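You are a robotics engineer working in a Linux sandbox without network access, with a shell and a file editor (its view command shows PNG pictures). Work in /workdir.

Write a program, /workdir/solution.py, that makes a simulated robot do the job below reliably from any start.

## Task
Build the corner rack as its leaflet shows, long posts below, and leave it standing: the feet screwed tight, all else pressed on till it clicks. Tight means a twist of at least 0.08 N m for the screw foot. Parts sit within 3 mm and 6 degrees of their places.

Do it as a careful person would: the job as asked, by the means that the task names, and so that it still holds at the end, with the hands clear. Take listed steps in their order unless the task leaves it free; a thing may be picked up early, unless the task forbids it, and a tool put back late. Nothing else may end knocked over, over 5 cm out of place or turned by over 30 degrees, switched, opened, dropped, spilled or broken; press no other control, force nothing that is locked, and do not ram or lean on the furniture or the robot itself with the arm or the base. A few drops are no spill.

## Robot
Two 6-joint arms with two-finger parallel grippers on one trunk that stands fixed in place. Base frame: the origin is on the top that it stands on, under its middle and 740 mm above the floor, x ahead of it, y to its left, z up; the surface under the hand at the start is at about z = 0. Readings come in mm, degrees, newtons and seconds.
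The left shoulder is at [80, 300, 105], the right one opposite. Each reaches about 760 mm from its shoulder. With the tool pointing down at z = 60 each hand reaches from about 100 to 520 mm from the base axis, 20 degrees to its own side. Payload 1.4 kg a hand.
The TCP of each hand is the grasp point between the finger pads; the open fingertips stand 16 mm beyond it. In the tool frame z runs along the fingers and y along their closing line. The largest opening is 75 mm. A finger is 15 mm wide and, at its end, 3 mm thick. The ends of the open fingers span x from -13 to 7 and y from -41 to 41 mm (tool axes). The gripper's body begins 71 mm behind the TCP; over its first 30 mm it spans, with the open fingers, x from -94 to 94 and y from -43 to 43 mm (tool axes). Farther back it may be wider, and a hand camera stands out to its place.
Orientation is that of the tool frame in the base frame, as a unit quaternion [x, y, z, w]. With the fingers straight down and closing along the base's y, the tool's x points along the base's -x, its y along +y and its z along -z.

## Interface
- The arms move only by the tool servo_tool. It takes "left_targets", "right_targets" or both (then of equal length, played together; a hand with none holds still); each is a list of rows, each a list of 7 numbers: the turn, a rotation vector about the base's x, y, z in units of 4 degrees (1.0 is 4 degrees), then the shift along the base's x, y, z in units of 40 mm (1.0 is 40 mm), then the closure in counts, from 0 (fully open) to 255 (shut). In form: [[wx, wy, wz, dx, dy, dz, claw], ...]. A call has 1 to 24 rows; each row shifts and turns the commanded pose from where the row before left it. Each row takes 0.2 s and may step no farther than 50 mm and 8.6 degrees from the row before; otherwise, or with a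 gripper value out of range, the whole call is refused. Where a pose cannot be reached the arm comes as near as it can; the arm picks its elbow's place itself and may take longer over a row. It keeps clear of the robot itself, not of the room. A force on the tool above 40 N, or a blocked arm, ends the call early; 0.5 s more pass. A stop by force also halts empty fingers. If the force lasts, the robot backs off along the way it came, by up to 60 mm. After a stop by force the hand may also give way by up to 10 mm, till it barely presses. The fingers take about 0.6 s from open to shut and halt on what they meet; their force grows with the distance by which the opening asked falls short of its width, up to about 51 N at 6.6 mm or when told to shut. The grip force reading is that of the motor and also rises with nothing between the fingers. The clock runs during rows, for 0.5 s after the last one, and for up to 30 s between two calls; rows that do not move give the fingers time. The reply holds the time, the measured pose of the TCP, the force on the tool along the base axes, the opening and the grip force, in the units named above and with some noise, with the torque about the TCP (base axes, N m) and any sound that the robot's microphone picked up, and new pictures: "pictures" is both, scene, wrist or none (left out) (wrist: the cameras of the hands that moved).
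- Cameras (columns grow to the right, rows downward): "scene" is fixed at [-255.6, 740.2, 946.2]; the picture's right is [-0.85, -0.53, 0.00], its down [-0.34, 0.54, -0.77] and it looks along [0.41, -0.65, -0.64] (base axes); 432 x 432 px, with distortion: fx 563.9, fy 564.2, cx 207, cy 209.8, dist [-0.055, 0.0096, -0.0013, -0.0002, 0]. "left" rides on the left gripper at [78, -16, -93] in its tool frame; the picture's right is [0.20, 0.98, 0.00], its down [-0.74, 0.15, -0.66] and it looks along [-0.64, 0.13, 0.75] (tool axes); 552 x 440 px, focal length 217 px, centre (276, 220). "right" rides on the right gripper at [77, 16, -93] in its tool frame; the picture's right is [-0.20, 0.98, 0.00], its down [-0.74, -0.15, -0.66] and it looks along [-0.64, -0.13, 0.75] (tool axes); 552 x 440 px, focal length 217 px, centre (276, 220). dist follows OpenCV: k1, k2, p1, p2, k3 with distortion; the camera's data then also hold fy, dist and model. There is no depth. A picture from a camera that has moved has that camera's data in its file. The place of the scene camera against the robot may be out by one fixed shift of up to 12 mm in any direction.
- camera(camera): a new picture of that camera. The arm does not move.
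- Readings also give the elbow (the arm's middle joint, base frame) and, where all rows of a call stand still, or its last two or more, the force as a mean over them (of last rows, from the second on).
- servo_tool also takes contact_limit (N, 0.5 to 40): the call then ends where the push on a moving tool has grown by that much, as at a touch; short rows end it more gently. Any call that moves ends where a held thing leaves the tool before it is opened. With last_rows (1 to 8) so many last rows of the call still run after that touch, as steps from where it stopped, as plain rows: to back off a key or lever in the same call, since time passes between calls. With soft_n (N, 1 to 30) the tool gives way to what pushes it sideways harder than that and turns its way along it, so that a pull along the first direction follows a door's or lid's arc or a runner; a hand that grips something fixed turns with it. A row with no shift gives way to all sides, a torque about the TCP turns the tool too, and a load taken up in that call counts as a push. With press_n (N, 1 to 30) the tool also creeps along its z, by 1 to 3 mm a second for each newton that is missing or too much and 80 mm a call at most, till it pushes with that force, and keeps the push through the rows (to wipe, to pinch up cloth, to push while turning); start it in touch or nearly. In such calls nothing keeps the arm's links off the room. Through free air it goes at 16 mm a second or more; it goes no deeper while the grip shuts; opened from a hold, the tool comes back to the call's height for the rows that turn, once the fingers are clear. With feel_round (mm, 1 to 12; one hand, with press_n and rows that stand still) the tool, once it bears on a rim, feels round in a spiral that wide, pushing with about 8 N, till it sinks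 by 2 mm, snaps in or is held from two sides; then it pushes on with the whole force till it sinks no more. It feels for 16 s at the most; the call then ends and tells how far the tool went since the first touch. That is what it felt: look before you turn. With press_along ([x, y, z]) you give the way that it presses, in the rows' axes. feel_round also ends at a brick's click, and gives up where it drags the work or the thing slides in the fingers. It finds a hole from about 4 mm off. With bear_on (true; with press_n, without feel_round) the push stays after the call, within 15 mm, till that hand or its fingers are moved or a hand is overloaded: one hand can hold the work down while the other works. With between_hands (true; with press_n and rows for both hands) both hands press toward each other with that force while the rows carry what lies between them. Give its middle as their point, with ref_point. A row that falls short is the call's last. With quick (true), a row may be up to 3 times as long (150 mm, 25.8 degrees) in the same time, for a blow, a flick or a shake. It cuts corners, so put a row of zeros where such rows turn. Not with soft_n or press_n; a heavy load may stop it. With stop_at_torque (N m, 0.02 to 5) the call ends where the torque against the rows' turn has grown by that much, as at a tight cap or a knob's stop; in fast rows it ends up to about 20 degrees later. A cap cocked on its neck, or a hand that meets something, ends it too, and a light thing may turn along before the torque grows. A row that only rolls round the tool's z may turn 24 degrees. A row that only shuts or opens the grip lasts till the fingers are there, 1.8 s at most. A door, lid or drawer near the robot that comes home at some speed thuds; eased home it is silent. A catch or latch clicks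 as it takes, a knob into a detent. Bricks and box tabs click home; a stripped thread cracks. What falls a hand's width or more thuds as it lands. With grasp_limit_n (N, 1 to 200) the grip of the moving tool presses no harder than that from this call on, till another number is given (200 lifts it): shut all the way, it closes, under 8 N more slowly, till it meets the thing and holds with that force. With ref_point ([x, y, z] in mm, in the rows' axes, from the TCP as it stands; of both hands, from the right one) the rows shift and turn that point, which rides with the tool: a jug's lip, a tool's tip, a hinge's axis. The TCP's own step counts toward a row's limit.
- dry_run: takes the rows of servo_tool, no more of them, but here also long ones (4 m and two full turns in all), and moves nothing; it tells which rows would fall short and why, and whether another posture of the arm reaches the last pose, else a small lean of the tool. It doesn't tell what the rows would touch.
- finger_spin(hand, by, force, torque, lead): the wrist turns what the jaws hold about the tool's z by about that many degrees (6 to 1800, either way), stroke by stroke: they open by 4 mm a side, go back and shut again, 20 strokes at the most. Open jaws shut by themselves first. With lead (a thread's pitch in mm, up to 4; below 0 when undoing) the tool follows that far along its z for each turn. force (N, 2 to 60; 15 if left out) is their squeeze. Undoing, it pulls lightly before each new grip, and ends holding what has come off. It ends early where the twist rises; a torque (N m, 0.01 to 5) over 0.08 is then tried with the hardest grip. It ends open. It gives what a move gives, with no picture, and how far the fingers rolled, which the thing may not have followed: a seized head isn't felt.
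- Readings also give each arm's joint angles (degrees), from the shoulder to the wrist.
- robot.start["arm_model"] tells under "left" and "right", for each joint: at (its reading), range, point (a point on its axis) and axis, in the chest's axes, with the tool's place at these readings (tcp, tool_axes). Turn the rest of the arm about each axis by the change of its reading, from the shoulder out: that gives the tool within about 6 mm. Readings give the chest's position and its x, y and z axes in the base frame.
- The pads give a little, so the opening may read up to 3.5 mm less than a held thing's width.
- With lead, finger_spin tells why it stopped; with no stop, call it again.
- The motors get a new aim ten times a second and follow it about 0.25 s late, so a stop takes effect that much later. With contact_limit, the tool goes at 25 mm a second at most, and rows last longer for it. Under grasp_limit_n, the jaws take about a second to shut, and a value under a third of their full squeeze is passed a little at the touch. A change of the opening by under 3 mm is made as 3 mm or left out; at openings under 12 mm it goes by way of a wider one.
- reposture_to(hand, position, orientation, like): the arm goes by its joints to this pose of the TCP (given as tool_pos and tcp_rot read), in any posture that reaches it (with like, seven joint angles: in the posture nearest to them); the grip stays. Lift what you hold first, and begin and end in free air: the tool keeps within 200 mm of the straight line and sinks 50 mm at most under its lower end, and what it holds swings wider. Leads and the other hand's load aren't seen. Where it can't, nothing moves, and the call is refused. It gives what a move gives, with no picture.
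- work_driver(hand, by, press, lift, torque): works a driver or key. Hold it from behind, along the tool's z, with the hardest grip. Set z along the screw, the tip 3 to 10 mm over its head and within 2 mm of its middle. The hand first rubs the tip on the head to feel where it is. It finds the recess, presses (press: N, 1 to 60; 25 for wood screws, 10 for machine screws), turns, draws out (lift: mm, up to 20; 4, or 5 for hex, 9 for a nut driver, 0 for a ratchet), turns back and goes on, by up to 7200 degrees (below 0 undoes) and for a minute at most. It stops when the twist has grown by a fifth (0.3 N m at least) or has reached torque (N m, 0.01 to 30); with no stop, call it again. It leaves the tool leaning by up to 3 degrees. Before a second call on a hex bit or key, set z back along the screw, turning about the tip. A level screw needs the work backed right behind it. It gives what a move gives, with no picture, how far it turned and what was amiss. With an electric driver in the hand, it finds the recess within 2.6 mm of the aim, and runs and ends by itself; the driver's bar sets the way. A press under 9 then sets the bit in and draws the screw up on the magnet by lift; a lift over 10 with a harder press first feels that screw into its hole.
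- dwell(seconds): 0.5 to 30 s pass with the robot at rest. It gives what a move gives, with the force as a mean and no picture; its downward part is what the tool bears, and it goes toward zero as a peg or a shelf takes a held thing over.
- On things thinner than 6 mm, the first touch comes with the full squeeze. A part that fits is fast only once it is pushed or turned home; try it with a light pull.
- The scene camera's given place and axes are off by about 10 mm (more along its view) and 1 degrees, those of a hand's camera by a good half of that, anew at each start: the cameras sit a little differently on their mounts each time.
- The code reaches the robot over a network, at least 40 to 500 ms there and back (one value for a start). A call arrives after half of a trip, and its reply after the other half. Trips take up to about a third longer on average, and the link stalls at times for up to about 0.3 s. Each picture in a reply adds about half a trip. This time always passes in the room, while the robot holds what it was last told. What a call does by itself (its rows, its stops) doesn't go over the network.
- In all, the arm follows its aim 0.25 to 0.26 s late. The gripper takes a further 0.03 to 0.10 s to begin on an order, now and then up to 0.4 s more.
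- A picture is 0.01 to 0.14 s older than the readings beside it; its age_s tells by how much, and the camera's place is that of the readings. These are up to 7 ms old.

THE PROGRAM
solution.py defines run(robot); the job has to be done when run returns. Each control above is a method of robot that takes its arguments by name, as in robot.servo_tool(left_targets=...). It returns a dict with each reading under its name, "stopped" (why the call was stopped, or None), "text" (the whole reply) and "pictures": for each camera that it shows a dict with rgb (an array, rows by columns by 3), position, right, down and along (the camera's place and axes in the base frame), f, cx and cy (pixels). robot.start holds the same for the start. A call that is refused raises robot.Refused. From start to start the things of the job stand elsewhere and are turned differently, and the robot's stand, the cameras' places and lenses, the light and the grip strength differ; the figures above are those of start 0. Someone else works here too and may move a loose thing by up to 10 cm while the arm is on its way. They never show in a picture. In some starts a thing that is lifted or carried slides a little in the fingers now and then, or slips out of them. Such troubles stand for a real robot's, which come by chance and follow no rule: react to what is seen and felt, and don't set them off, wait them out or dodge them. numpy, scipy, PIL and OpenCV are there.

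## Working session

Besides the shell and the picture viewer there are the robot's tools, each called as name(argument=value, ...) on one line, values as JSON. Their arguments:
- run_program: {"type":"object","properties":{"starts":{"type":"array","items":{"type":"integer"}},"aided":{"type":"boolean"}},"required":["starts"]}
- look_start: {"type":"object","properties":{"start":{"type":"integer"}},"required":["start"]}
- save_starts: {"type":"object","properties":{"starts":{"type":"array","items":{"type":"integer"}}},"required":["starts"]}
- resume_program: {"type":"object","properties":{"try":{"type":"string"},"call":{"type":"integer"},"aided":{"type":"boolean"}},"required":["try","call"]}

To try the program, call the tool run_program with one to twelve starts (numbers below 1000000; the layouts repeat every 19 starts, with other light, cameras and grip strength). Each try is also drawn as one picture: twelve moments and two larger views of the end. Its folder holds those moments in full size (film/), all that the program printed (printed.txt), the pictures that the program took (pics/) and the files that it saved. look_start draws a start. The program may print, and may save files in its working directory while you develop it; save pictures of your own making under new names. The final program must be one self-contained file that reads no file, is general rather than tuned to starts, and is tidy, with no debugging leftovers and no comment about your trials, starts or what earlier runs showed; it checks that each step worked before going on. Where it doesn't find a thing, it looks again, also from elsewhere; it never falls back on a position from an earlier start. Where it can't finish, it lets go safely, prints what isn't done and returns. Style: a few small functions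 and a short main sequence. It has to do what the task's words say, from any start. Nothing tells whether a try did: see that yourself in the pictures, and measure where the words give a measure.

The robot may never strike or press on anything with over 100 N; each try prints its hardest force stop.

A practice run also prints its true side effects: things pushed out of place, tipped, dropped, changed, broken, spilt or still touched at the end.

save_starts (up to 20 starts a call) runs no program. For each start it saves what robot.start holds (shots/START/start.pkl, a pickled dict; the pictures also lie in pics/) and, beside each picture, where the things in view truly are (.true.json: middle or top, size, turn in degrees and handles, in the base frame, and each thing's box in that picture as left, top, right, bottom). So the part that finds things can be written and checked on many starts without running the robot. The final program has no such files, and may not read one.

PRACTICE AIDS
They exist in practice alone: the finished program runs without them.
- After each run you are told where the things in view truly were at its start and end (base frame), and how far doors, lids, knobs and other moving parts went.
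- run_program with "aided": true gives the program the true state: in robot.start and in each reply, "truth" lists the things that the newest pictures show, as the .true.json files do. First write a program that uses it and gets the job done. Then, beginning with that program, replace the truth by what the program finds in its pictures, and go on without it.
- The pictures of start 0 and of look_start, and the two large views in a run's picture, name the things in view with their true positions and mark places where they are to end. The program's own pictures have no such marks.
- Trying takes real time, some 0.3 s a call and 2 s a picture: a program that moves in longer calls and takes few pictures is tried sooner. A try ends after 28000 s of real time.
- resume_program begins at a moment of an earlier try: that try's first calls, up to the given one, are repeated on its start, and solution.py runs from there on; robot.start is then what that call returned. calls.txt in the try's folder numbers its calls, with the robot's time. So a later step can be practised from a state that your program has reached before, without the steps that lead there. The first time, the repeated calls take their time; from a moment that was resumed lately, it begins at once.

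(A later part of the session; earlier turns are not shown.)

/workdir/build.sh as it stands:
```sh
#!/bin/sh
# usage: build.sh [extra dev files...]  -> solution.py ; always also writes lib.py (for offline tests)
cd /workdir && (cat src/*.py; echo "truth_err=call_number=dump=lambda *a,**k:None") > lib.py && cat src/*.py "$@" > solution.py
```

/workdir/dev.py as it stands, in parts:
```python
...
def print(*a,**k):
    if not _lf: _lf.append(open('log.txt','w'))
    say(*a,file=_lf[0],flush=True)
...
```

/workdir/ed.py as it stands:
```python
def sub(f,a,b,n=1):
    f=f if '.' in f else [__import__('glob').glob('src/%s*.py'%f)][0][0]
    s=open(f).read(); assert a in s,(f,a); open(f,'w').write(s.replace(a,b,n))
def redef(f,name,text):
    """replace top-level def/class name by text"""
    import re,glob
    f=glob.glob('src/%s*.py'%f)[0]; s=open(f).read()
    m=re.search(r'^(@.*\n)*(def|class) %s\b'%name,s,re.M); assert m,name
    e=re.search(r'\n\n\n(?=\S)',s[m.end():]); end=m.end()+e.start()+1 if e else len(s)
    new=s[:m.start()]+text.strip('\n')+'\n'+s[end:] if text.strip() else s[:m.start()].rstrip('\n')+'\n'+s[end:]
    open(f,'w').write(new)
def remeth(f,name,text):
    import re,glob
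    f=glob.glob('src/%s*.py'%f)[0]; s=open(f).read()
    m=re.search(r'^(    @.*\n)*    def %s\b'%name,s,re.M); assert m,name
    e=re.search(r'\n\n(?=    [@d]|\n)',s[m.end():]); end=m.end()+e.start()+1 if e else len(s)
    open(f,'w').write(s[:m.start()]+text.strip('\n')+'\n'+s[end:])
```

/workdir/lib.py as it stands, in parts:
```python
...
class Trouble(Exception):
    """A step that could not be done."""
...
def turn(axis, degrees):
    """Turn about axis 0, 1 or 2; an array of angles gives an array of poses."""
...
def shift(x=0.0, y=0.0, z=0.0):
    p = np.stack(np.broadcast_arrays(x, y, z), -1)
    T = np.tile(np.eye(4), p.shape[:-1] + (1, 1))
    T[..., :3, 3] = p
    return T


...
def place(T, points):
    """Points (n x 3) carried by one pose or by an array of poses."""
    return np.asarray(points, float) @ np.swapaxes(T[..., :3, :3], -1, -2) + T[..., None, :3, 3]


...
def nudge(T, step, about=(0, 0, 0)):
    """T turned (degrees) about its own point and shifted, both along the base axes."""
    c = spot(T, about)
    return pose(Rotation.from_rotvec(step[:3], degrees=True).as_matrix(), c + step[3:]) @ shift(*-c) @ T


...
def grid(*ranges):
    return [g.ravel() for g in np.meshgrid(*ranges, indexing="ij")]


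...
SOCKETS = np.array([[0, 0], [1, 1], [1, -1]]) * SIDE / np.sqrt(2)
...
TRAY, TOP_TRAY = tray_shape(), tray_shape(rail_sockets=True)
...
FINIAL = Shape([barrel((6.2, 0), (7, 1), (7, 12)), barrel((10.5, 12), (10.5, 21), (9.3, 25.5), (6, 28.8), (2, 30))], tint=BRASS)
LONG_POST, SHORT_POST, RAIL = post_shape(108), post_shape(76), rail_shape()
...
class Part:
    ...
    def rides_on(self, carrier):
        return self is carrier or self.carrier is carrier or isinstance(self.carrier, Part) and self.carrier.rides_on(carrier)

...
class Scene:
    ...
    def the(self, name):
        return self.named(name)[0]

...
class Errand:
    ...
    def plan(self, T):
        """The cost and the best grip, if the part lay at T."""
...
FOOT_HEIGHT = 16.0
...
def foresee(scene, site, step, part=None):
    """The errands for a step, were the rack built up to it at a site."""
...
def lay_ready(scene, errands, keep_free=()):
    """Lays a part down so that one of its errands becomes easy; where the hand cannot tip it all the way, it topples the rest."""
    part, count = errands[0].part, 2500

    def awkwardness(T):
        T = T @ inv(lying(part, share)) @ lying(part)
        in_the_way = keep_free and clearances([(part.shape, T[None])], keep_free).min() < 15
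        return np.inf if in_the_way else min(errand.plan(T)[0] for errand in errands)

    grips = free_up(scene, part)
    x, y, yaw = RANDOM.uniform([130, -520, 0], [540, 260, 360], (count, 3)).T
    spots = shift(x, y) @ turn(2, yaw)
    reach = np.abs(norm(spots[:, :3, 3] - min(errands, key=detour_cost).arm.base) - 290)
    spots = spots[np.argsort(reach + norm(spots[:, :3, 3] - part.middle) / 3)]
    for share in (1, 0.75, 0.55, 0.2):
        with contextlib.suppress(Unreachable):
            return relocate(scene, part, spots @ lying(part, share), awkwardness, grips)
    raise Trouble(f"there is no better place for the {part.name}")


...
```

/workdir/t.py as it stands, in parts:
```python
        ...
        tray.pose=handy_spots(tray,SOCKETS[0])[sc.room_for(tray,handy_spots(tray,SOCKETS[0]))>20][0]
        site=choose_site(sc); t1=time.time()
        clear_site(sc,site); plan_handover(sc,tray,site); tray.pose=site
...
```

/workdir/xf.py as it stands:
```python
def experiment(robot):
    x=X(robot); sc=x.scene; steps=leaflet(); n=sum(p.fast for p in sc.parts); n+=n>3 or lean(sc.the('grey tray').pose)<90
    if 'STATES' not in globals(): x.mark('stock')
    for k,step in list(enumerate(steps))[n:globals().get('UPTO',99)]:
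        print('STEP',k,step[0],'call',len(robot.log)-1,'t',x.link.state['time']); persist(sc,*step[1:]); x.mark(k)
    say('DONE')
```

```bash
cd /workdir && cat > e3.py <<'E'
from ed import *
redef('k','choose_site','''
def hard_steps(scene, site):
    """What the hardest steps would cost at a site, one after another; the rail's with the rack some way off it."""
    for twist, x in itertools.product((1, -1), (1, -1)):
        errands = foresee(scene, nudge(site, [0, 0, 7 * twist, 8 * x, 8 * x * twist, 0], TRAY.middle), 11)
        detour = min(map(detour_cost, errands))
        yield min(errands[0].cost, detour, 90) / 4 + 2 * np.isinf(detour)
    for step in (7, 3):
        yield foresee(scene, site, step)[0].cost
    for step in (10, 9, 8):
        yield min(map(detour_cost, foresee(scene, site, step))) / 4 - 2


def choose_site(scene):
    """Where the rack is best built: clear of the other things, and so that the hands can bring all of them."""
    tray = scene.the("grey tray")
    x, y, yaw = grid(np.arange(260, 421, 20), np.arange(-140, 21, 20), np.arange(0, 360, 15))
    sites = shift(x, y, FOOT_HEIGHT) @ turn(2, yaw) @ shift(-SOCKETS[:, 0].mean())
    outlines, crowding = place(sites, TRAY.skin[::9])[..., :2], np.hypot(x - 330, y + 50) / 100
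    for part in scene.parts:
        if not part.rides_on(tray):
            apart = cKDTree(place(part.pose, part.shape.skin)[:, :2]).query(outlines)[0].min(1)
            crowding += np.where(apart < 22, 4 if part.shape in (FINIAL, RAIL) else np.inf, 0) + 60 / np.maximum(apart, 22)
    best, least = None, np.inf
    for _ in range(100):
        k = crowding.argmin()
        log = []  # DEV
        for cost in itertools.accumulate(hard_steps(scene, sites[k]), initial=crowding[k]):
            log.append(cost)  # DEV
            if cost >= least:
                break
        else:
            best, least = sites[k], cost
            chosen = x[k], y[k], yaw[k], round(cost, 1), np.diff(log, prepend=0)  # DEV
        crowding[np.hypot(x - x[k], y - y[k]) + 3 * np.abs(yaw - yaw[k]) < 45] = np.inf
    if best is None:
        raise Trouble("there is no room to build the rack")
    print("   site", *chosen)  # DEV
    return best
''')
sub('k','''        return np.inf if in_the_way else min(errand.plan(T)[0] for errand in errands)
''','''        return np.inf if in_the_way else min(*(errand.plan(T)[0] for errand in errands), stopover)
''')
sub('k','''    for share in (1, 0.75, 0.55, 0.2):
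''','''    for stopover, share in itertools.product((np.inf, 40), (1, 0.75, 0.55, 0.2)):  # at worst it is moved twice
''')
E
python3 e3.py; sleep 420; grep -v "post \|tray" t_out1.txt t_out2.txt -h | grep "START\|site\|OK\|FAIL\|push\|rail"
```

```text
== START 6 rail [ 509.1 -376.3    3.8]
   site 260 -60 90 5.6 28.5 [(inf, 10.7), (inf, 10.6), (2.0, inf), (2.1, 30.5), (inf, 10.9), (inf, 11.0), (inf, 11.1)]
   push out finial [ 386.8 -420.4   10.5] -6 False [-69.8   4.9   0. ] [26.6 -4.5 -6.2] [-0.  -0.4 -0.9]
   push out finial [ 318.7 -417.6   10.5] -6 False [-69.8   4.9   0. ] [28.3 -2.4 -5.3] [ 0.1 -0.4 -0.9]
   push out finial [ 250.7 -414.9   10.5] -6 False [-69.8   4.9   0. ] [ 26.1 -10.1  -5.3] [-0.1 -0.3 -0.9]
   relocate guard rail right [ 509.1 -376.3    3.8] [ 180.8 -243.7    3.8] [10.1]
== guard rail right [ 180.8 -243.7    3.8] 6.5 tilt 61
   OK 75 166 s
== START 9 rail [ 489.9 -311.    29.9]
   site 380 -80 165 7.4 34.0 [(3.0, inf), (2.7, inf), (4.2, inf), (1.3, 30.5), (5.4, 11.0), (inf, 11.3), (inf, 11.0)]
   push out finial [ 229.4 -432.3   10.5] 95 False [19.8 -2.8  0. ] [-22.7   4.3  -4.8] [ 0.4 -0.3 -0.9]
   push out finial [ 249.2 -432.3   10.5] 95 False [-68.5  14.6   0. ] [20.1 -3.8 -6. ] [ 0.1 -0.4 -0.9]
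== guard rail right [ 489.9 -311.    29.9] 2.9 tilt 52
   OK 78 99 s
== START 2 rail [ 515.4 -361.7   14.3]
   site 420 -100 75 7.6 23.3 [(4.5, 10.7), (4.3, 10.6), (1.6, inf), (1.4, inf), (inf, 11.1), (5.5, 11.1), (inf, 11.1)]
   push out finial [ 321.5 -438.5   10.5] 78 False [-68.5  14.6   0. ] [22.5 -5.7 -4.7] [-0.  -0.6 -0.8]
   push out finial [ 253.  -423.9   10.5] 78 False [-69.8   4.9   0. ] [21.8 -3.5 -5. ] [-0.2 -0.3 -0.9]
== guard rail right [ 515.4 -361.7   14.3] 4.4 tilt 47
   OK 95 151 s
== START 3 rail [ 488.4 -410.5   27.6]
   site 300 -140 195 6.9 31.6 [(3.1, inf), (2.0, inf), (2.1, inf), (1.8, 30.5), (inf, 11.1), (5.8, 11.0), (inf, 11.0)]
   push out finial [ 302.  -524.2   10.5] 127 False [19.2 -5.5  0. ] [-28.2   4.9  -4. ] [ 0.2 -0.5 -0.9]
   push out finial [ 319.3 -519.3   10.5] 127 False [ 22.7 -10.1   0. ] [-28.7   5.7  -4.7] [ 0.2 -0.3 -0.9]
   push out finial [ 340.7 -517.8   10.5] 127 False [ 17.  -10.6   0. ] [-22.6   6.8  -2.6] [ 0.6 -0.3 -0.8]
   push out finial [ 357.1 -516.3   10.5] 127 False [19.2 -5.5  0. ] [-25.4  -1.2  -3.7] [ 0.4 -0.3 -0.9]
   push out finial [ 374.4 -511.5   10.5] 127 False [70.  0.  0.] [-24.9   0.1  -4.3] [ 0.4 -0.2 -0.9]
   push out finial [ 442.  -509.3   10.5] 127 False [70.  0.  0.] [-26.4  -1.   -4. ] [ 0.4 -0.2 -0.9]
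   push out finial [ 509.6 -509.    10.5] 127 False [47.8  0.   0. ] [-25.6  -2.7  -3.7] [ 0.5 -0.2 -0.9]
== guard rail right [ 488.4 -410.5   27.6] 2.8 tilt 47
   OK 104 149 s
== START 4 rail [493.3 -99.7   4. ]
   site 280 -80 75 7.0 36.8 [(inf, 11.2), (inf, 10.6), (2.2, inf), (2.9, 30.4), (inf, 11.0), (3.5, 33.1), (inf, 11.1)]
   relocate guard rail left [493.3 -99.7   4. ] [135.8  43.9   3.8] [11.6 10.1  8.9 10.8 10. ]
   push out finial [ 276.  -421.5   10.5] -17 False [24.9  0.   0. ] [-29.3  -8.5  -4. ] [ 0.5 -0.4 -0.8]
   push out finial [ 293.9 -412.    10.5] -17 False [30.6 -4.3  0. ] [-26.4  -1.3  -4.1] [ 0.4 -0.2 -0.9]
   push out finial [ 319.8 -408.9   10.5] -17 False [38.1 -5.4  0. ] [-26.7  -1.7  -4.3] [ 0.3 -0.2 -0.9]
   push out finial [ 353.2 -406.9   10.5] -17 False [70.  0.  0.] [-26.7  -6.8  -3.8] [ 0.4 -0.2 -0.9]
   push out finial [ 416.2 -405.5   10.5] -17 False [70.  0.  0.] [-27.   -4.   -2.8] [ 0.6 -0.2 -0.8]
   push out finial [ 479.2 -406.    10.5] -17 False [70.  0.  0.] [-28.   -3.4  -3.4] [ 0.5 -0.2 -0.8]
== guard rail right [135.8  43.9   3.8] 6.2 tilt 61
   OK 70 217 s
== START 8 rail [ 459.3 -292.9   29.4]
   site 380 -20 210 7.5 32.3 [(1.7, inf), (2.0, inf), (3.2, inf), (1.4, 32.1), (inf, 11.1), (6.6, 10.9), (inf, 10.9)]
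== guard rail right [ 459.3 -292.9   29.4] 1.9 tilt 45
   OK 104 98 s
== START 15 rail [ 457.9 -420.5   28.7]
   site 380 -140 180 6.5 34.0 [(2.7, inf), (2.1, inf), (4.6, inf), (2.3, 30.5), (inf, 10.9), (8.1, 11.1), (inf, 11.1)]
   push out finial [ 191.2 -537.3   10.5] 52 False [-68.5  14.6   0. ] [23.7 -9.4 -4.3] [ 0.1 -0.6 -0.8]
== guard rail right [ 457.9 -420.5   28.7] 2.3 tilt 45
   OK 98 150 s
== START 5 rail [ 488.2 -411.2   28.2]
   site 420 -140 165 7.5 32.8 [(2.9, inf), (2.1, inf), (3.0, inf), (1.5, 30.8), (inf, 10.9), (inf, 11.0), (inf, 11.1)]
== guard rail right [ 488.2 -411.2   28.2] 2.7 tilt 47
   OK 93 173 s
```

```bash
cd /workdir && pkill -f "t.py"; ./build.sh dev.py xf.py; (OMP_NUM_THREADS=1 python3 t.py 9 11 > t_out1.txt 2>&1 &) ; OMP_NUM_THREADS=1 python3 t.py 0 16 > t_out2.txt 2>&1; sleep 20;  grep -v "post \|tray" t_out1.txt t_out2.txt -h
```

```text
== START 9 rail [ 489.9 -311.    29.9]
   site 380 -80 165 26.0 [7.4 2.7 2.7 2.7 2.7 4.2 1.3 0.7 0.8 0.7]
   relocate finial right [ 466.7 -207.    10.5] [200.3 -29.4  10.5] [13.3 12.9 12.7 13.5 13.4 11.2  9.8  9.5  9.9 14.4]
   handover 1.1652208895690293 1.1652208895690293 [289.5 -19.1 238.2] [-0.1  1.  -0. ] 2.779430864556211
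== finial right [200.3 -29.4  10.5] 4.5 tilt 80
== finial right [172.3 -95.8  10.5] 4.9 tilt 100
   push out finial [ 229.4 -432.3   10.5] 95 False [24.9  0.   0. ] [-22.4  -4.2  -1.8] [ 0.1 -0.7 -0.7]
   push out finial [ 254.2 -431.2   10.5] 95 False [18.3 -8.1  0. ] [-24.9   9.5  -1.8] [ 0.3 -0.7 -0.7]
   push out finial [ 273.4 -433.3   10.5] 95 False [-68.5  14.6   0. ] [22.6 -2.9 -5.5] [-0.1 -0.4 -0.9]
   relocate finial right [ 204.7 -422.4   10.5] [219.2 -65.6  10.5] [16.1 13.6 13.3 12.5 13.9]
== finial right [219.2 -65.6  10.5] 4.6 tilt 72
== guard rail right [ 489.9 -311.    29.9] 2.9 tilt 52
   OK 93 83 s
== START 11 rail [ 203.1 -137.1    3.9]
   site 420 -120 60 24.1 [8.2 2.7 2.6 1.5 2.7 2.7 1.4 0.8 0.8 0.8]
   relocate finial right [ 299.6 -204.2   10.5] [ 285.7 -190.1   10.5] [14.8 15.1 13.8 14.7 15.5  9.8 11.2 11.7 10.  11.5]
   handover 1.1886483283470017 1.1886483283470017 [323.2  50.1 177. ] [ 0.5  0.9 -0. ] 0.7358344403195698
== finial right [ 285.7 -190.1   10.5] 5.8 tilt 52
== finial right [ 210.5 -289.9   10.5] 8.0 tilt 70
   relocate finial right [ 209.8 -336.9   10.5] [158.  -29.7  10.5] [13.5 14.2 12.7 14.4  9.4]
== finial right [158.  -29.7  10.5] 6.1 tilt 80
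== guard rail right [ 203.1 -137.1    3.9] 6.5 tilt 61
   OK 97 86 s
== START 0 rail [ 451.  -481.     5.7]
   site 300 -120 75 22.9 [6.3 2.6 2.6 2.7 2.7 2.  1.8 0.7 0.8 0.8]
   relocate finial right [ 198.6 -199.9   10.5] [153.7   3.7  10.5] [10.6 12.4 13.1 11.5 12.2  9.9 10.9 11.6 11.4 10.7]
   handover 1.2230430645129944 1.2230430645129944 [343.9  67.9 234.4] [ 0.3  0.9 -0.2] 3.2972435196338736
== finial right [153.7   3.7  10.5] 4.9 tilt 80
   relocate finial right [ 217.5 -393.6   10.5] [220.   62.7  10.5] [13.  11.9 12.8 13.  12.3]
== finial left [220.   62.7  10.5] 4.4 tilt 72
   relocate finial right [ 548.3 -391.7   10.5] [195.7  41.   10.5] [12.1 14.2 15.1 19.5 15. ]
== finial left [195.7  41.   10.5] 4.9 tilt 64
   relocate guard rail right [ 451.  -481.     5.7] [170.8 -72.6   3.8] [16.4 10.  10.1 10.2  9.5]
== guard rail right [170.8 -72.6   3.8] 5.3 tilt 61
   OK 72 124 s
== START 16 rail [ 421.5 -390.4   15.9]
   site 360 -120 45 26.1 [9.  2.7 2.7 2.8 2.8 2.  1.7 0.8 0.7 0.8]
   handover 1.4465956675461071 1.4465956675461071 [376.4  24.4 219.6] [0.3 0.9 0.3] 0.25977145194672424
== finial right [259.8 -54.2  10.5] 5.1 tilt 64
   relocate finial right [ 210.7 -296.6   10.5] [214.4 -61.5  10.5] [13.3 13.3 11.3 13.8 13.1]
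== finial left [214.4 -61.5  10.5] 5.7 tilt 100
   relocate finial right [ 563.  -337.4   10.5] [183.  -45.7  10.5] [15.7 14.  13.6 11.8 11.2]
== finial right [183.  -45.7  10.5] 4.9 tilt 72
   relocate guard rail right [ 421.5 -390.4   15.9] [191.2  11.9   6.8] [14.7 13.3 12.1 11.9 11.8]
   relocate guard rail left [191.2  11.9   6.8] [173.9 -19.3   3.8] [ 8.6 12.   7.6 13.   7.1  7.2  7.9  9.   7.8 10.3]
== guard rail right [173.9 -19.3   3.8] 5.2 tilt 61
   OK 91 116 s
```

```bash
cd /workdir && ./build.sh dev.py xf.py
```

```text
(no output)
```

run_program(starts=[57,58,60,63,67,69,70,71,74,59,61,66], aided=true)

```text
start 57: the program did not end by itself; ended at 778 s after 364 calls; force stops 0; side effects: none; picture: runs/038_start57/film.png
truly, at the start (base frame, mm): grey corner tray middle [407.0, -135.0, 15.0], turned 70.0 degrees; screw foot middle [270.0, -304.0, 23.0], turned -90.0 degrees; screw foot middle [270.0, -360.0, 23.0], turned -90.0 degrees; screw foot middle [270.0, -416.0, 23.0], turned -90.0 degrees; long post middle [438.0, -304.0, 59.0], turned -90.0 degrees; long post middle [438.0, -360.0, 59.0], turned -90.0 degrees; long post middle [438.0, -416.0, 59.0], turned -90.0 degrees; pink corner tray middle [267.0, 128.0, 15.0], turned -95.0 degrees; short post middle [382.0, -304.0, 43.0], turned -90.0 degrees; short post middle [382.0, -360.0, 43.0], turned -90.0 degrees; short post middle [382.0, -416.0, 43.0], turned -90.0 degrees; white corner tray middle [461.0, 124.0, 15.0], turned -92.0 degrees; post finial middle [545.0, -390.0, 11.0], turned 137.0 degrees; post finial middle [199.0, -200.0, 11.0], turned -10.0 degrees; post finial middle [218.0, -394.0, 11.0], turned -96.0 degrees; guard rail middle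 [451.0, -480.0, 4.0], turned 177.0 degrees
truly, at the end (base frame, mm): grey corner tray middle [294.0, -159.0, 15.0], turned -5.0 degrees; screw foot middle [206.0, -124.0, 32.0], turned -135.0 degrees; screw foot middle [288.0, -222.0, 32.0], turned -121.0 degrees; screw foot middle [386.0, -139.0, 32.0], turned 10.0 degrees; long post middle [438.0, -304.0, 59.0], turned -90.0 degrees; long post middle [438.0, -360.0, 59.0], turned -90.0 degrees; long post middle [438.0, -416.0, 59.0], turned -90.0 degrees; pink corner tray middle [267.0, 128.0, 15.0], turned -95.0 degrees; short post middle [382.0, -304.0, 43.0], turned -90.0 degrees; short post middle [382.0, -360.0, 43.0], turned -90.0 degrees; short post middle [382.0, -416.0, 43.0], turned -90.0 degrees; white corner tray middle [461.0, 124.0, 15.0], turned -92.0 degrees; post finial middle [545.0, -390.0, 11.0], turned 137.0 degrees; post finial middle [199.0, -200.0, 11.0], turned -10.0 degrees; post finial middle [218.0, -394.0, 11.0], turned -96.0 degrees; guard rail middle [451.0, -480.0, 4.0], turned 177.0 degrees
stock 62; 0 148; 1 276; 2 364;

start 58: the program ran to its end; ended at 3190 s after 1328 calls; force stops 0; side effects: none; picture: runs/038_start58/film.png
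truly, at the start (base frame, mm): grey corner tray middle [314.0, -177.0, 15.0], turned 96.0 degrees; screw foot middle [209.0, -363.0, 23.0], turned -97.0 degrees; screw foot middle [202.0, -419.0, 23.0], turned -97.0 degrees; long post middle [376.0, -383.0, 59.0], turned -97.0 degrees; long post middle [369.0, -439.0, 59.0], turned -97.0 degrees; long post middle [362.0, -495.0, 59.0], turned -97.0 degrees; pink corner tray middle [175.0, 57.0, 15.0], turned -92.0 degrees; short post middle [320.0, -377.0, 43.0], turned -97.0 degrees; short post middle [313.0, -432.0, 43.0], turned -97.0 degrees; short post middle [307.0, -488.0, 43.0], turned -97.0 degrees; white corner tray middle [404.0, 62.0, 15.0], turned 96.0 degrees; post finial middle [451.0, -352.0, 11.0], turned 156.0 degrees; post finial middle [544.0, -459.0, 11.0], turned -67.0 degrees; guard rail middle [451.0, -183.0, 4.0], turned 65.0 degrees; drawer knob middle [380.0, 270.0, 20.0], turned -90.0 degrees; drawer knob middle [430.0, 270.0, 20.0], turned -90.0 degrees
truly, at the end (base frame, mm): grey corner tray middle [217.0, -103.0, 74.0], turned 64.0 degrees; screw foot middle [162.0, -179.0, 57.0], turned -116.0 degrees; screw foot middle [206.0, -88.0, 136.0], turned -116.0 degrees; screw foot middle [240.0, -17.0, 35.0], turned -116.0 degrees; long post middle [270.0, -120.0, 136.0], turned -116.0 degrees; long post middle [305.0, -49.0, 35.0], turned -116.0 degrees; long post middle [226.0, -210.0, 57.0], turned 64.0 degrees; pink corner tray middle [317.0, -151.0, 74.0], turned 64.0 degrees; short post middle [355.0, -161.0, 136.0], turned -116.0 degrees; short post middle [390.0, -90.0, 35.0], turned -116.0 degrees; short post middle [311.0, -252.0, 57.0], turned 64.0 degrees; white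 corner tray middle [387.0, -185.0, 74.0], turned 64.0 degrees; post finial middle [442.0, -116.0, 36.0], turned 64.0 degrees; post finial middle [408.0, -187.0, 136.0], turned -116.0 degrees; post finial middle [364.0, -277.0, 57.0], turned -116.0 degrees; drawer knob middle [380.0, 270.0, 20.0], turned -90.0 degrees
stock 62; 0 160; 1 250; 2 380; 3 421; 4 449; 5 478; 6 518; 7 566; 8 594; 9 622; 10 657; 11 723; 12 800; 13 857; 14 912; EXC Trouble('the guard rail is nowhere to be seen') ['persist', 'persist', 'take_stock', 'seek']
calls 1329 real 3429

start 60: the program ran to its end; ended at 1874 s after 969 calls; force stops 1, the hardest at 40 N; side effects: rk top is still touched; picture: runs/038_start60/film.png
truly, at the start (base frame, mm): grey corner tray middle [298.0, -189.0, 15.0], turned 91.0 degrees; screw foot middle [270.0, -354.0, 23.0], turned -90.0 degrees; screw foot middle [270.0, -410.0, 23.0], turned -90.0 degrees; screw foot middle [270.0, -466.0, 23.0], turned -90.0 degrees; long post middle [438.0, -354.0, 59.0], turned -90.0 degrees; long post middle [438.0, -410.0, 59.0], turned -90.0 degrees; long post middle [438.0, -466.0, 59.0], turned -90.0 degrees; pink corner tray middle [173.0, 56.0, 15.0], turned 74.0 degrees; short post middle [382.0, -354.0, 43.0], turned -90.0 degrees; short post middle [382.0, -410.0, 43.0], turned -90.0 degrees; short post middle [382.0, -466.0, 43.0], turned -90.0 degrees; white corner tray middle [406.0, 85.0, 15.0], turned -99.0 degrees; post finial middle [495.0, -222.0, 11.0], turned 76.0 degrees; post finial middle [197.0, -414.0, 11.0], turned 58.0 degrees; post finial middle [302.0, -522.0, 11.0], turned -54.0 degrees; guard rail middle [489.0, -410.0, 30.0], turned -90.0 degrees
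truly, at the end (base frame, mm): grey corner tray middle [318.0, -139.0, 31.0], turned -61.0 degrees; screw foot middle [250.0, -73.0, 14.0], turned 97.0 degrees; screw foot middle [373.0, -109.0, 14.0], turned 100.0 degrees; long post middle [373.0, -109.0, 86.0], turned -32.0 degrees; long post middle [338.0, -232.0, 86.0], turned -121.0 degrees; long post middle [250.0, -73.0, 86.0], turned 14.0 degrees; pink corner tray middle [318.0, -139.0, 141.0], turned -61.0 degrees; short post middle [373.0, -109.0, 181.0], turned -31.0 degrees; short post middle [338.0, -232.0, 181.0], turned -62.0 degrees; short post middle [250.0, -73.0, 181.0], turned -1.0 degrees; white corner tray middle [402.0, 88.0, 42.0], turned -99.0 degrees; post finial middle [495.0, -222.0, 11.0], turned 76.0 degrees; post finial middle [197.0, -414.0, 11.0], turned 58.0 degrees; post finial middle [302.0, -522.0, 11.0], turned -54.0 degrees; guard rail middle [489.0, -410.0, 30.0], turned -90.0 degrees; drawer knob middle [380.0, 270.0, 20.0], turned -90.0 degrees
stock 62; 0 148; 1 241; 2 400; 3 450; 4 484; 5 517; 6 550; 7 604; 8 637; 9 666; 10 701; EXC Trouble('the white tray cannot be put in its place as it is held') ['persist', 'persist', 'press_on', 'put_in', 'carry']
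calls 970 real 1961

start 63: the program ran to its end; ended at 2843 s after 1282 calls; force stops 0; side effects: rk rail is still touched; picture: runs/038_start63/film.png
truly, at the start (base frame, mm): grey corner tray middle [326.0, -82.0, 15.0], turned 94.0 degrees; screw foot middle [270.0, -254.0, 23.0], turned -90.0 degrees; screw foot middle [270.0, -310.0, 23.0], turned -90.0 degrees; screw foot middle [270.0, -366.0, 23.0], turned -90.0 degrees; long post middle [438.0, -254.0, 59.0], turned -90.0 degrees; long post middle [438.0, -310.0, 59.0], turned -90.0 degrees; long post middle [438.0, -366.0, 59.0], turned -90.0 degrees; pink corner tray middle [240.0, 169.0, 15.0], turned 28.0 degrees; short post middle [382.0, -254.0, 43.0], turned -90.0 degrees; short post middle [382.0, -310.0, 43.0], turned -90.0 degrees; short post middle [382.0, -366.0, 43.0], turned -90.0 degrees; white corner tray middle [469.0, 160.0, 15.0], turned -90.0 degrees; post finial middle [512.0, -94.0, 11.0], turned -174.0 degrees; post finial middle [173.0, -232.0, 11.0], turned -23.0 degrees; post finial middle [387.0, -420.0, 11.0], turned 179.0 degrees; guard rail middle [511.0, -377.0, 4.0], turned 41.0 degrees
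truly, at the end (base frame, mm): grey corner tray middle [260.0, -57.0, 31.0], turned 179.0 degrees; screw foot middle [351.0, -32.0, 14.0], turned -41.0 degrees; screw foot middle [170.0, -28.0, 14.0], turned 16.0 degrees; long post middle [258.0, -120.0, 86.0], turned -91.0 degrees; long post middle [170.0, -28.0, 86.0], turned 14.0 degrees; long post middle [351.0, -32.0, 86.0], turned -46.0 degrees; pink corner tray middle [260.0, -57.0, 141.0], turned 179.0 degrees; short post middle [351.0, -32.0, 180.0], turned -47.0 degrees; short post middle [170.0, -28.0, 180.0], turned -16.0 degrees; white corner tray middle [260.0, -57.0, 220.0], turned 179.0 degrees; post finial middle [351.0, -32.0, 239.0], turned -52.0 degrees; post finial middle [258.0, -120.0, 239.0], turned -135.0 degrees; post finial middle [170.0, -28.0, 239.0], turned 28.0 degrees; guard rail middle [537.0, -370.0, 14.0], turned 59.0 degrees; post block middle [375.0, -310.0, 11.0], turned -90.0 degrees; drawer knob middle [380.0, 370.0, 20.0], turned -90.0 degrees
stock 62; 0 149; 1 241; 2 354; 3 402; 4 439; 5 476; 6 510; 7 620; 8 650; 9 681; 10 720; 11 771; 12 828; 13 1009; 14 1072; EXC Missing('the guard rail is not where it was') ['persist', 'persist', 'press_on', 'put_in', 'take_for', 'lay_ready', 'relocate', 'fetch', 'grasp']
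calls 1283 real 2990

start 67: the program ran to its end; ended at 1939 s after 922 calls; force stops 0; side effects: none; picture: runs/038_start67/film.png
truly, at the start (base frame, mm): grey corner tray middle [349.0, -62.0, 15.0], turned 90.0 degrees; screw foot middle [248.0, -257.0, 23.0], turned -91.0 degrees; screw foot middle [247.0, -313.0, 23.0], turned -91.0 degrees; screw foot middle [246.0, -369.0, 23.0], turned -91.0 degrees; long post middle [421.0, -260.0, 59.0], turned -89.0 degrees; long post middle [415.0, -315.0, 59.0], turned -91.0 degrees; long post middle [414.0, -371.0, 59.0], turned -91.0 degrees; pink corner tray middle [260.0, 170.0, 15.0], turned -92.0 degrees; short post middle [360.0, -258.0, 43.0], turned -91.0 degrees; short post middle [359.0, -314.0, 43.0], turned -91.0 degrees; short post middle [358.0, -370.0, 43.0], turned -91.0 degrees; white corner tray middle [465.0, 159.0, 15.0], turned -89.0 degrees; post finial middle [226.0, -206.0, 11.0], turned -4.0 degrees; post finial middle [491.0, -125.0, 11.0], turned 89.0 degrees; post finial middle [362.0, -206.0, 11.0], turned 24.0 degrees; guard rail middle [466.0, -316.0, 30.0], turned -91.0 degrees
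truly, at the end (base frame, mm): grey corner tray middle [368.0, -13.0, 31.0], turned -74.0 degrees; screw foot middle [317.0, 66.0, 14.0], turned 66.0 degrees; screw foot middle [367.0, -108.0, 14.0], turned -82.0 degrees; long post middle [367.0, -108.0, 86.0], turned -29.0 degrees; long post middle [317.0, 66.0, 86.0], turned -28.0 degrees; pink corner tray middle [368.0, -14.0, 141.0], turned -74.0 degrees; short post middle [367.0, -108.0, 180.0], turned -59.0 degrees; short post middle [317.0, 66.0, 180.0], turned -59.0 degrees; white corner tray middle [368.0, -14.0, 220.0], turned -74.0 degrees; post finial middle [317.0, 66.0, 239.0], turned 63.0 degrees; post finial middle [429.0, 4.0, 239.0], turned -81.0 degrees; post finial middle [367.0, -108.0, 239.0], turned -64.0 degrees; guard rail middle [314.0, -29.0, 246.0], turned -74.0 degrees; post block middle [351.0, -314.0, 11.0], turned -91.0 degrees; little drawer middle [270.0, 486.0, 19.0], turned -180.0 degrees; little drawer middle [425.0, 486.0, 19.0], turned -180.0 degrees
stock 62; 0 145; 1 291; 2 377; 3 477; 4 507; 5 538; 6 574; 7 632; 8 668; 9 697; 10 728; 11 786; 12 827; 13 857; 14 887; 15 922; DONE
calls 923 real 2277

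start 69: the program ran to its end; ended at 1872 s after 868 calls; force stops 1, the hardest at 40 N; side effects: rk post3 is still touched; picture: runs/038_start69/film.png
truly, at the start (base frame, mm): grey corner tray middle [373.0, -61.0, 15.0], turned 90.0 degrees; screw foot middle [268.0, -243.0, 23.0], turned -85.0 degrees; screw foot middle [272.0, -299.0, 23.0], turned -85.0 degrees; screw foot middle [277.0, -354.0, 23.0], turned -85.0 degrees; long post middle [435.0, -229.0, 59.0], turned -85.0 degrees; long post middle [440.0, -284.0, 59.0], turned -85.0 degrees; long post middle [445.0, -340.0, 59.0], turned -85.0 degrees; pink corner tray middle [177.0, 118.0, 15.0], turned -72.0 degrees; short post middle [379.0, -233.0, 43.0], turned -85.0 degrees; short post middle [384.0, -289.0, 43.0], turned -85.0 degrees; short post middle [389.0, -345.0, 43.0], turned -85.0 degrees; white corner tray middle [469.0, 160.0, 15.0], turned -90.0 degrees; post finial middle [192.0, -171.0, 11.0], turned -29.0 degrees; post finial middle [380.0, -418.0, 11.0], turned -139.0 degrees; post finial middle [186.0, -73.0, 11.0], turned -64.0 degrees; guard rail middle [274.0, -110.0, 4.0], turned -90.0 degrees
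truly, at the end (base frame, mm): grey corner tray middle [424.0, -94.0, 31.0], turned -179.0 degrees; screw foot middle [425.0, -157.0, 14.0], turned -48.0 degrees; screw foot middle [333.0, -68.0, 14.0], turned -2.0 degrees; long post middle [425.0, -157.0, 86.0], turned -89.0 degrees; long post middle [333.0, -68.0, 86.0], turned -74.0 degrees; long post middle [514.0, -66.0, 86.0], turned -74.0 degrees; pink corner tray middle [424.0, -94.0, 141.0], turned -179.0 degrees; short post middle [300.0, -300.0, 169.0], turned -147.0 degrees; short post middle [333.0, -68.0, 181.0], turned -89.0 degrees; short post middle [425.0, -157.0, 181.0], turned -89.0 degrees; white corner tray middle [469.0, 160.0, 15.0], turned -90.0 degrees; post finial middle [192.0, -171.0, 11.0], turned -29.0 degrees; post finial middle [380.0, -418.0, 11.0], turned -139.0 degrees; post finial middle [186.0, -73.0, 11.0], turned -64.0 degrees; guard rail middle [273.0, -109.0, 4.0], turned -88.0 degrees; post block middle [377.0, -290.0, 11.0], turned -85.0 degrees
stock 62; 0 165; 1 304; 2 469; 3 513; 4 546; 5 573; 6 603; 7 674; 8 706; 9 735; EXC Trouble('the short post cannot be put in its place as it is held') ['persist', 'persist', 'press_on', 'put_in', 'carry']
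calls 869 real 1978

start 70: the program did not end by itself; ended at 76 s after 62 calls; force stops 0; side effects: none; picture: runs/038_start70/film.png
truly, at the start (base frame, mm): grey corner tray middle [397.0, -68.0, 15.0], turned 84.0 degrees; screw foot middle [248.0, -224.0, 23.0], turned -96.0 degrees; screw foot middle [242.0, -280.0, 23.0], turned -96.0 degrees; screw foot middle [237.0, -336.0, 23.0], turned -96.0 degrees; long post middle [415.0, -241.0, 59.0], turned -96.0 degrees; long post middle [409.0, -297.0, 59.0], turned -85.0 degrees; long post middle [404.0, -353.0, 59.0], turned -96.0 degrees; pink corner tray middle [173.0, 63.0, 15.0], turned -96.0 degrees; short post middle [359.0, -236.0, 43.0], turned -96.0 degrees; short post middle [354.0, -291.0, 43.0], turned -96.0 degrees; short post middle [348.0, -347.0, 43.0], turned -96.0 degrees; white corner tray middle [469.0, 160.0, 15.0], turned -90.0 degrees; post finial middle [409.0, -416.0, 11.0], turned 107.0 degrees; post finial middle [307.0, -414.0, 11.0], turned 86.0 degrees; post finial middle [190.0, -271.0, 11.0], turned 128.0 degrees; guard rail middle [460.0, -302.0, 30.0], turned -96.0 degrees
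truly, at the end (base frame, mm): grey corner tray middle [397.0, -68.0, 15.0], turned 84.0 degrees; screw foot middle [248.0, -224.0, 23.0], turned -96.0 degrees; screw foot middle [242.0, -280.0, 23.0], turned -96.0 degrees; screw foot middle [237.0, -336.0, 23.0], turned -96.0 degrees; long post middle [415.0, -241.0, 59.0], turned -96.0 degrees; long post middle [409.0, -297.0, 59.0], turned -85.0 degrees; long post middle [404.0, -353.0, 59.0], turned -96.0 degrees; pink corner tray middle [173.0, 63.0, 15.0], turned -96.0 degrees; short post middle [359.0, -236.0, 43.0], turned -96.0 degrees; short post middle [354.0, -291.0, 43.0], turned -96.0 degrees; short post middle [348.0, -347.0, 43.0], turned -96.0 degrees; white corner tray middle [469.0, 160.0, 15.0], turned -90.0 degrees; post finial middle [409.0, -416.0, 11.0], turned 107.0 degrees; post finial middle [307.0, -414.0, 11.0], turned 86.0 degrees; post finial middle [190.0, -271.0, 11.0], turned 128.0 degrees; guard rail middle [460.0, -302.0, 30.0], turned -96.0 degrees

start 71: the program ran to its end; ended at 2382 s after 1107 calls; force stops 0; side effects: none; picture: runs/038_start71/film.png
truly, at the start (base frame, mm): grey corner tray middle [339.0, -160.0, 15.0], turned 88.0 degrees; screw foot middle [186.0, -360.0, 23.0], turned -91.0 degrees; screw foot middle [185.0, -416.0, 23.0], turned -91.0 degrees; screw foot middle [184.0, -472.0, 23.0], turned -91.0 degrees; long post middle [354.0, -363.0, 59.0], turned -91.0 degrees; long post middle [353.0, -419.0, 59.0], turned -91.0 degrees; long post middle [352.0, -475.0, 59.0], turned -91.0 degrees; pink corner tray middle [170.0, 66.0, 15.0], turned 175.0 degrees; short post middle [298.0, -362.0, 43.0], turned -91.0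 degrees; short post middle [297.0, -418.0, 43.0], turned -91.0 degrees; short post middle [296.0, -474.0, 43.0], turned -91.0 degrees; white corner tray middle [437.0, 81.0, 15.0], turned -89.0 degrees; post finial middle [385.0, -302.0, 11.0], turned 103.0 degrees; post finial middle [285.0, -539.0, 11.0], turned 172.0 degrees; post finial middle [469.0, -184.0, 11.0], turned 156.0 degrees; guard rail middle [404.0, -420.0, 30.0], turned -91.0 degrees
truly, at the end (base frame, mm): grey corner tray middle [421.0, -138.0, 31.0], turned -91.0 degrees; screw foot middle [396.0, -47.0, 14.0], turned 31.0 degrees; screw foot middle [392.0, -227.0, 14.0], turned 125.0 degrees; long post middle [392.0, -227.0, 86.0], turned -106.0 degrees; long post middle [396.0, -47.0, 86.0], turned -17.0 degrees; pink corner tray middle [421.0, -138.0, 141.0], turned -91.0 degrees; short post middle [485.0, -139.0, 181.0], turned -32.0 degrees; short post middle [392.0, -227.0, 180.0], turned -61.0 degrees; short post middle [396.0, -47.0, 180.0], turned 58.0 degrees; white corner tray middle [421.0, -138.0, 220.0], turned -91.0 degrees; post finial middle [392.0, -228.0, 239.0], turned -155.0 degrees; post finial middle [350.0, -547.0, 10.0], turned 70.0 degrees; post finial middle [485.0, -139.0, 239.0], turned 64.0 degrees; guard rail middle [404.0, -420.0, 30.0], turned -91.0 degrees; drawer knob middle [380.0, 270.0, 20.0], turned -90.0 degrees; little drawer middle [270.0, 264.0, 19.0], turned -180.0 degrees
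stock 62; 0 147; 1 234; 2 343; 3 450; 4 487; 5 515; 6 544; 7 594; 8 629; 9 661; 10 692; 11 748; 12 778; 13 812; EXC Trouble('the fingers cannot get round the finial') ['persist', 'persist', 'press_on', 'put_in', 'take_for', 'lay_ready', 'free_up']
calls 1108 real 3519

start 74: the program ran to its end; ended at 2956 s after 1378 calls; force stops 1, the hardest at 40 N; side effects: rk knob1 is still touched; picture: runs/038_start74/film.png
truly, at the start (base frame, mm): grey corner tray middle [374.0, -182.0, 15.0], turned 94.0 degrees; screw foot middle [220.0, -334.0, 23.0], turned -93.0 degrees; screw foot middle [217.0, -390.0, 23.0], turned -93.0 degrees; screw foot middle [214.0, -446.0, 23.0], turned -93.0 degrees; long post middle [388.0, -343.0, 59.0], turned -93.0 degrees; long post middle [385.0, -399.0, 59.0], turned -93.0 degrees; long post middle [382.0, -455.0, 59.0], turned -93.0 degrees; pink corner tray middle [166.0, -28.0, 15.0], turned -81.0 degrees; short post middle [332.0, -340.0, 43.0], turned -93.0 degrees; short post middle [329.0, -396.0, 43.0], turned -93.0 degrees; short post middle [326.0, -452.0, 43.0], turned -93.0 degrees; white corner tray middle [430.0, 121.0, 15.0], turned -87.0 degrees; post finial middle [545.0, -493.0, 11.0], turned -96.0 degrees; post finial middle [344.0, -537.0, 11.0], turned 73.0 degrees; guard rail middle [436.0, -402.0, 30.0], turned -93.0 degrees; drawer knob middle [380.0, 270.0, 20.0], turned -90.0 degrees
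truly, at the end (base frame, mm): grey corner tray middle [419.0, -124.0, 31.0], turned -119.0 degrees; screw foot middle [352.0, -190.0, 14.0], turned 149.0 degrees; long post middle [352.0, -190.0, 86.0], turned -59.0 degrees; pink corner tray middle [419.0, -124.0, 141.0], turned -119.0 degrees; short post middle [352.0, -190.0, 180.0], turned -74.0 degrees; white corner tray middle [419.0, -124.0, 220.0], turned -119.0 degrees; post finial middle [475.0, -154.0, 239.0], turned -112.0 degrees; post finial middle [545.0, -494.0, 11.0], turned 107.0 degrees; post finial middle [352.0, -190.0, 239.0], turned -171.0 degrees; guard rail middle [436.0, -402.0, 30.0], turned -93.0 degrees; drawer knob middle [380.0, 270.0, 20.0], turned -90.0 degrees; little drawer middle [270.0, 264.0, 19.0], turned -180.0 degrees; little drawer middle [270.0, 386.0, 19.0], turned -180.0 degrees; drawer knob middle [430.0, 270.0, 20.0], turned -90.0 degrees; knob block middle [430.0, 270.0, 9.0], turned -90.0 degrees; little drawer middle [425.0, 386.0, 19.0], turned -180.0 degrees
stock 62; 0 151; 1 265; 2 375; 3 420; 4 455; 5 486; 6 517; 7 578; 8 609; 9 641; 10 672; 11 725; 12 784; 13 1368; EXC Trouble('a goal lies out of reach') ['persist', 'persist', 'free_hands', 'free_hand', 'glide', 'follow', 'joint_line']
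calls 1379 real 3028

start 59: the program ran to its end; ended at 2206 s after 1045 calls; force stops 1, the hardest at 40 N; side effects: rk rail is still touched; picture: runs/038_start59/film.png
truly, at the start (base frame, mm): grey corner tray middle [365.0, -65.0, 15.0], turned 86.0 degrees; screw foot middle [270.0, -254.0, 23.0], turned -90.0 degrees; screw foot middle [270.0, -310.0, 23.0], turned -90.0 degrees; screw foot middle [270.0, -366.0, 23.0], turned -90.0 degrees; long post middle [438.0, -254.0, 59.0], turned -90.0 degrees; long post middle [438.0, -310.0, 59.0], turned -90.0 degrees; long post middle [438.0, -366.0, 59.0], turned -90.0 degrees; pink corner tray middle [209.0, 153.0, 15.0], turned 168.0 degrees; short post middle [382.0, -254.0, 43.0], turned -90.0 degrees; short post middle [382.0, -310.0, 43.0], turned -90.0 degrees; short post middle [382.0, -366.0, 43.0], turned -90.0 degrees; white corner tray middle [447.0, 186.0, 15.0], turned -101.0 degrees; post finial middle [215.0, -210.0, 11.0], turned 80.0 degrees; post finial middle [244.0, -46.0, 11.0], turned 124.0 degrees; post finial middle [322.0, -437.0, 11.0], turned -102.0 degrees; guard rail middle [515.0, -363.0, 15.0], turned -144.0 degrees
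truly, at the end (base frame, mm): grey corner tray middle [420.0, -95.0, 31.0], turned 165.0 degrees; screw foot middle [515.0, -93.0, 14.0], turned -63.0 degrees; screw foot middle [403.0, -156.0, 14.0], turned -98.0 degrees; long post middle [403.0, -156.0, 86.0], turned -61.0 degrees; long post middle [340.0, -45.0, 86.0], turned -60.0 degrees; long post middle [515.0, -93.0, 86.0], turned -61.0 degrees; pink corner tray middle [420.0, -95.0, 141.0], turned 165.0 degrees; short post middle [403.0, -156.0, 181.0], turned -45.0 degrees; short post middle [340.0, -45.0, 180.0], turned -30.0 degrees; short post middle [515.0, -93.0, 180.0], turned 29.0 degrees; white corner tray middle [420.0, -95.0, 220.0], turned 165.0 degrees; post finial middle [340.0, -45.0, 239.0], turned -142.0 degrees; post finial middle [403.0, -156.0, 239.0], turned -147.0 degrees; post finial middle [515.0, -93.0, 239.0], turned 45.0 degrees; guard rail middle [514.0, -362.0, 75.0], turned -143.0 degrees; post block middle [375.0, -310.0, 11.0], turned -90.0 degrees
stock 62; 0 143; 1 282; 2 453; 3 527; 4 560; 5 591; 6 622; 7 673; 8 701; 9 728; 10 756; 11 806; 12 836; 13 884; 14 1036; EXC Trouble('the guard rail cannot be put in its place as it is held') ['persist', 'persist', 'free_hands', 'free_hand', 'set_down', 'carry']
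calls 1046 real 2366

start 61: the program ran to its end; ended at 2634 s after 1199 calls; force stops 0; side effects: none; picture: runs/038_start61/film.png
truly, at the start (base frame, mm): grey corner tray middle [351.0, -95.0, 15.0], turned 91.0 degrees; screw foot middle [270.0, -254.0, 23.0], turned -90.0 degrees; screw foot middle [270.0, -310.0, 23.0], turned -90.0 degrees; screw foot middle [270.0, -366.0, 23.0], turned -90.0 degrees; long post middle [438.0, -254.0, 59.0], turned -90.0 degrees; long post middle [438.0, -310.0, 59.0], turned -90.0 degrees; long post middle [438.0, -366.0, 59.0], turned -90.0 degrees; pink corner tray middle [208.0, 146.0, 15.0], turned 88.0 degrees; short post middle [382.0, -254.0, 43.0], turned -90.0 degrees; short post middle [382.0, -310.0, 43.0], turned -90.0 degrees; short post middle [382.0, -366.0, 43.0], turned -90.0 degrees; white corner tray middle [448.0, 135.0, 15.0], turned -89.0 degrees; post finial middle [326.0, -366.0, 25.0], turned -50.0 degrees; post finial middle [209.0, -212.0, 11.0], turned 162.0 degrees; post finial middle [277.0, -422.0, 11.0], turned 161.0 degrees; guard rail middle [493.0, -101.0, 4.0], turned -105.0 degrees
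truly, at the end (base frame, mm): grey corner tray middle [320.0, -118.0, 31.0], turned 148.0 degrees; screw foot middle [411.0, -143.0, 14.0], turned -69.0 degrees; screw foot middle [286.0, -171.0, 14.0], turned -47.0 degrees; screw foot middle [258.0, -46.0, 14.0], turned -16.0 degrees; long post middle [286.0, -171.0, 86.0], turned -17.0 degrees; long post middle [258.0, -46.0, 86.0], turned -77.0 degrees; long post middle [411.0, -143.0, 86.0], turned -47.0 degrees; pink corner tray middle [320.0, -118.0, 141.0], turned 148.0 degrees; short post middle [411.0, -143.0, 180.0], turned -77.0 degrees; short post middle [258.0, -46.0, 180.0], turned -46.0 degrees; short post middle [286.0, -171.0, 181.0], turned -62.0 degrees; white corner tray middle [320.0, -118.0, 220.0], turned 148.0 degrees; post finial middle [286.0, -171.0, 239.0], turned 32.0 degrees; post finial middle [258.0, -46.0, 239.0], turned -120.0 degrees; post finial middle [411.0, -143.0, 239.0], turned -129.0 degrees; guard rail middle [350.0, -70.0, 246.0], turned 148.0 degrees
stock 62; 0 145; 1 234; 2 349; 3 648; 4 678; 5 707; 6 738; 7 839; 8 867; 9 896; 10 927; 11 1027; 12 1059; 13 1097; 14 1160; 15 1199; DONE
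calls 1200 real 3944

start 66: the program did not end by itself; ended at 811 s after 352 calls; force stops 0; side effects: none; picture: runs/038_start66/film.png
truly, at the start (base frame, mm): grey corner tray middle [304.0, -87.0, 15.0], turned 92.0 degrees; screw foot middle [270.0, -254.0, 23.0], turned -90.0 degrees; screw foot middle [270.0, -310.0, 23.0], turned -90.0 degrees; screw foot middle [270.0, -366.0, 23.0], turned -90.0 degrees; long post middle [438.0, -254.0, 59.0], turned -90.0 degrees; long post middle [438.0, -310.0, 59.0], turned -90.0 degrees; long post middle [438.0, -366.0, 59.0], turned -90.0 degrees; pink corner tray middle [233.0, 147.0, 15.0], turned -98.0 degrees; short post middle [382.0, -254.0, 43.0], turned -90.0 degrees; short post middle [382.0, -310.0, 43.0], turned -90.0 degrees; short post middle [382.0, -366.0, 43.0], turned -90.0 degrees; white corner tray middle [461.0, 165.0, 15.0], turned -89.0 degrees; post finial middle [174.0, -94.0, 11.0], turned -153.0 degrees; post finial middle [230.0, -432.0, 11.0], turned -86.0 degrees; post finial middle [466.0, -207.0, 11.0], turned -89.0 degrees; guard rail middle [489.0, -310.0, 30.0], turned -90.0 degrees
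truly, at the end (base frame, mm): grey corner tray middle [300.0, -95.0, 15.0], turned -123.0 degrees; screw foot middle [372.0, -34.0, 32.0], turned 98.0 degrees; screw foot middle [247.0, -61.0, 32.0], turned 60.0 degrees; long post middle [438.0, -254.0, 59.0], turned -90.0 degrees; long post middle [438.0, -310.0, 59.0], turned -90.0 degrees; long post middle [438.0, -366.0, 59.0], turned -90.0 degrees; pink corner tray middle [233.0, 147.0, 15.0], turned -98.0 degrees; short post middle [382.0, -254.0, 43.0], turned -90.0 degrees; short post middle [382.0, -310.0, 43.0], turned -90.0 degrees; short post middle [382.0, -366.0, 43.0], turned -90.0 degrees; white corner tray middle [461.0, 165.0, 15.0], turned -89.0 degrees; post finial middle [230.0, -432.0, 11.0], turned -86.0 degrees; post finial middle [466.0, -207.0, 11.0], turned -89.0 degrees; guard rail middle [489.0, -310.0, 30.0], turned -90.0 degrees; drawer knob middle [380.0, 370.0, 20.0], turned -90.0 degrees; little drawer middle [270.0, 364.0, 19.0], turned -180.0 degrees
stock 62; 0 147; 1 238; 2 352;
```

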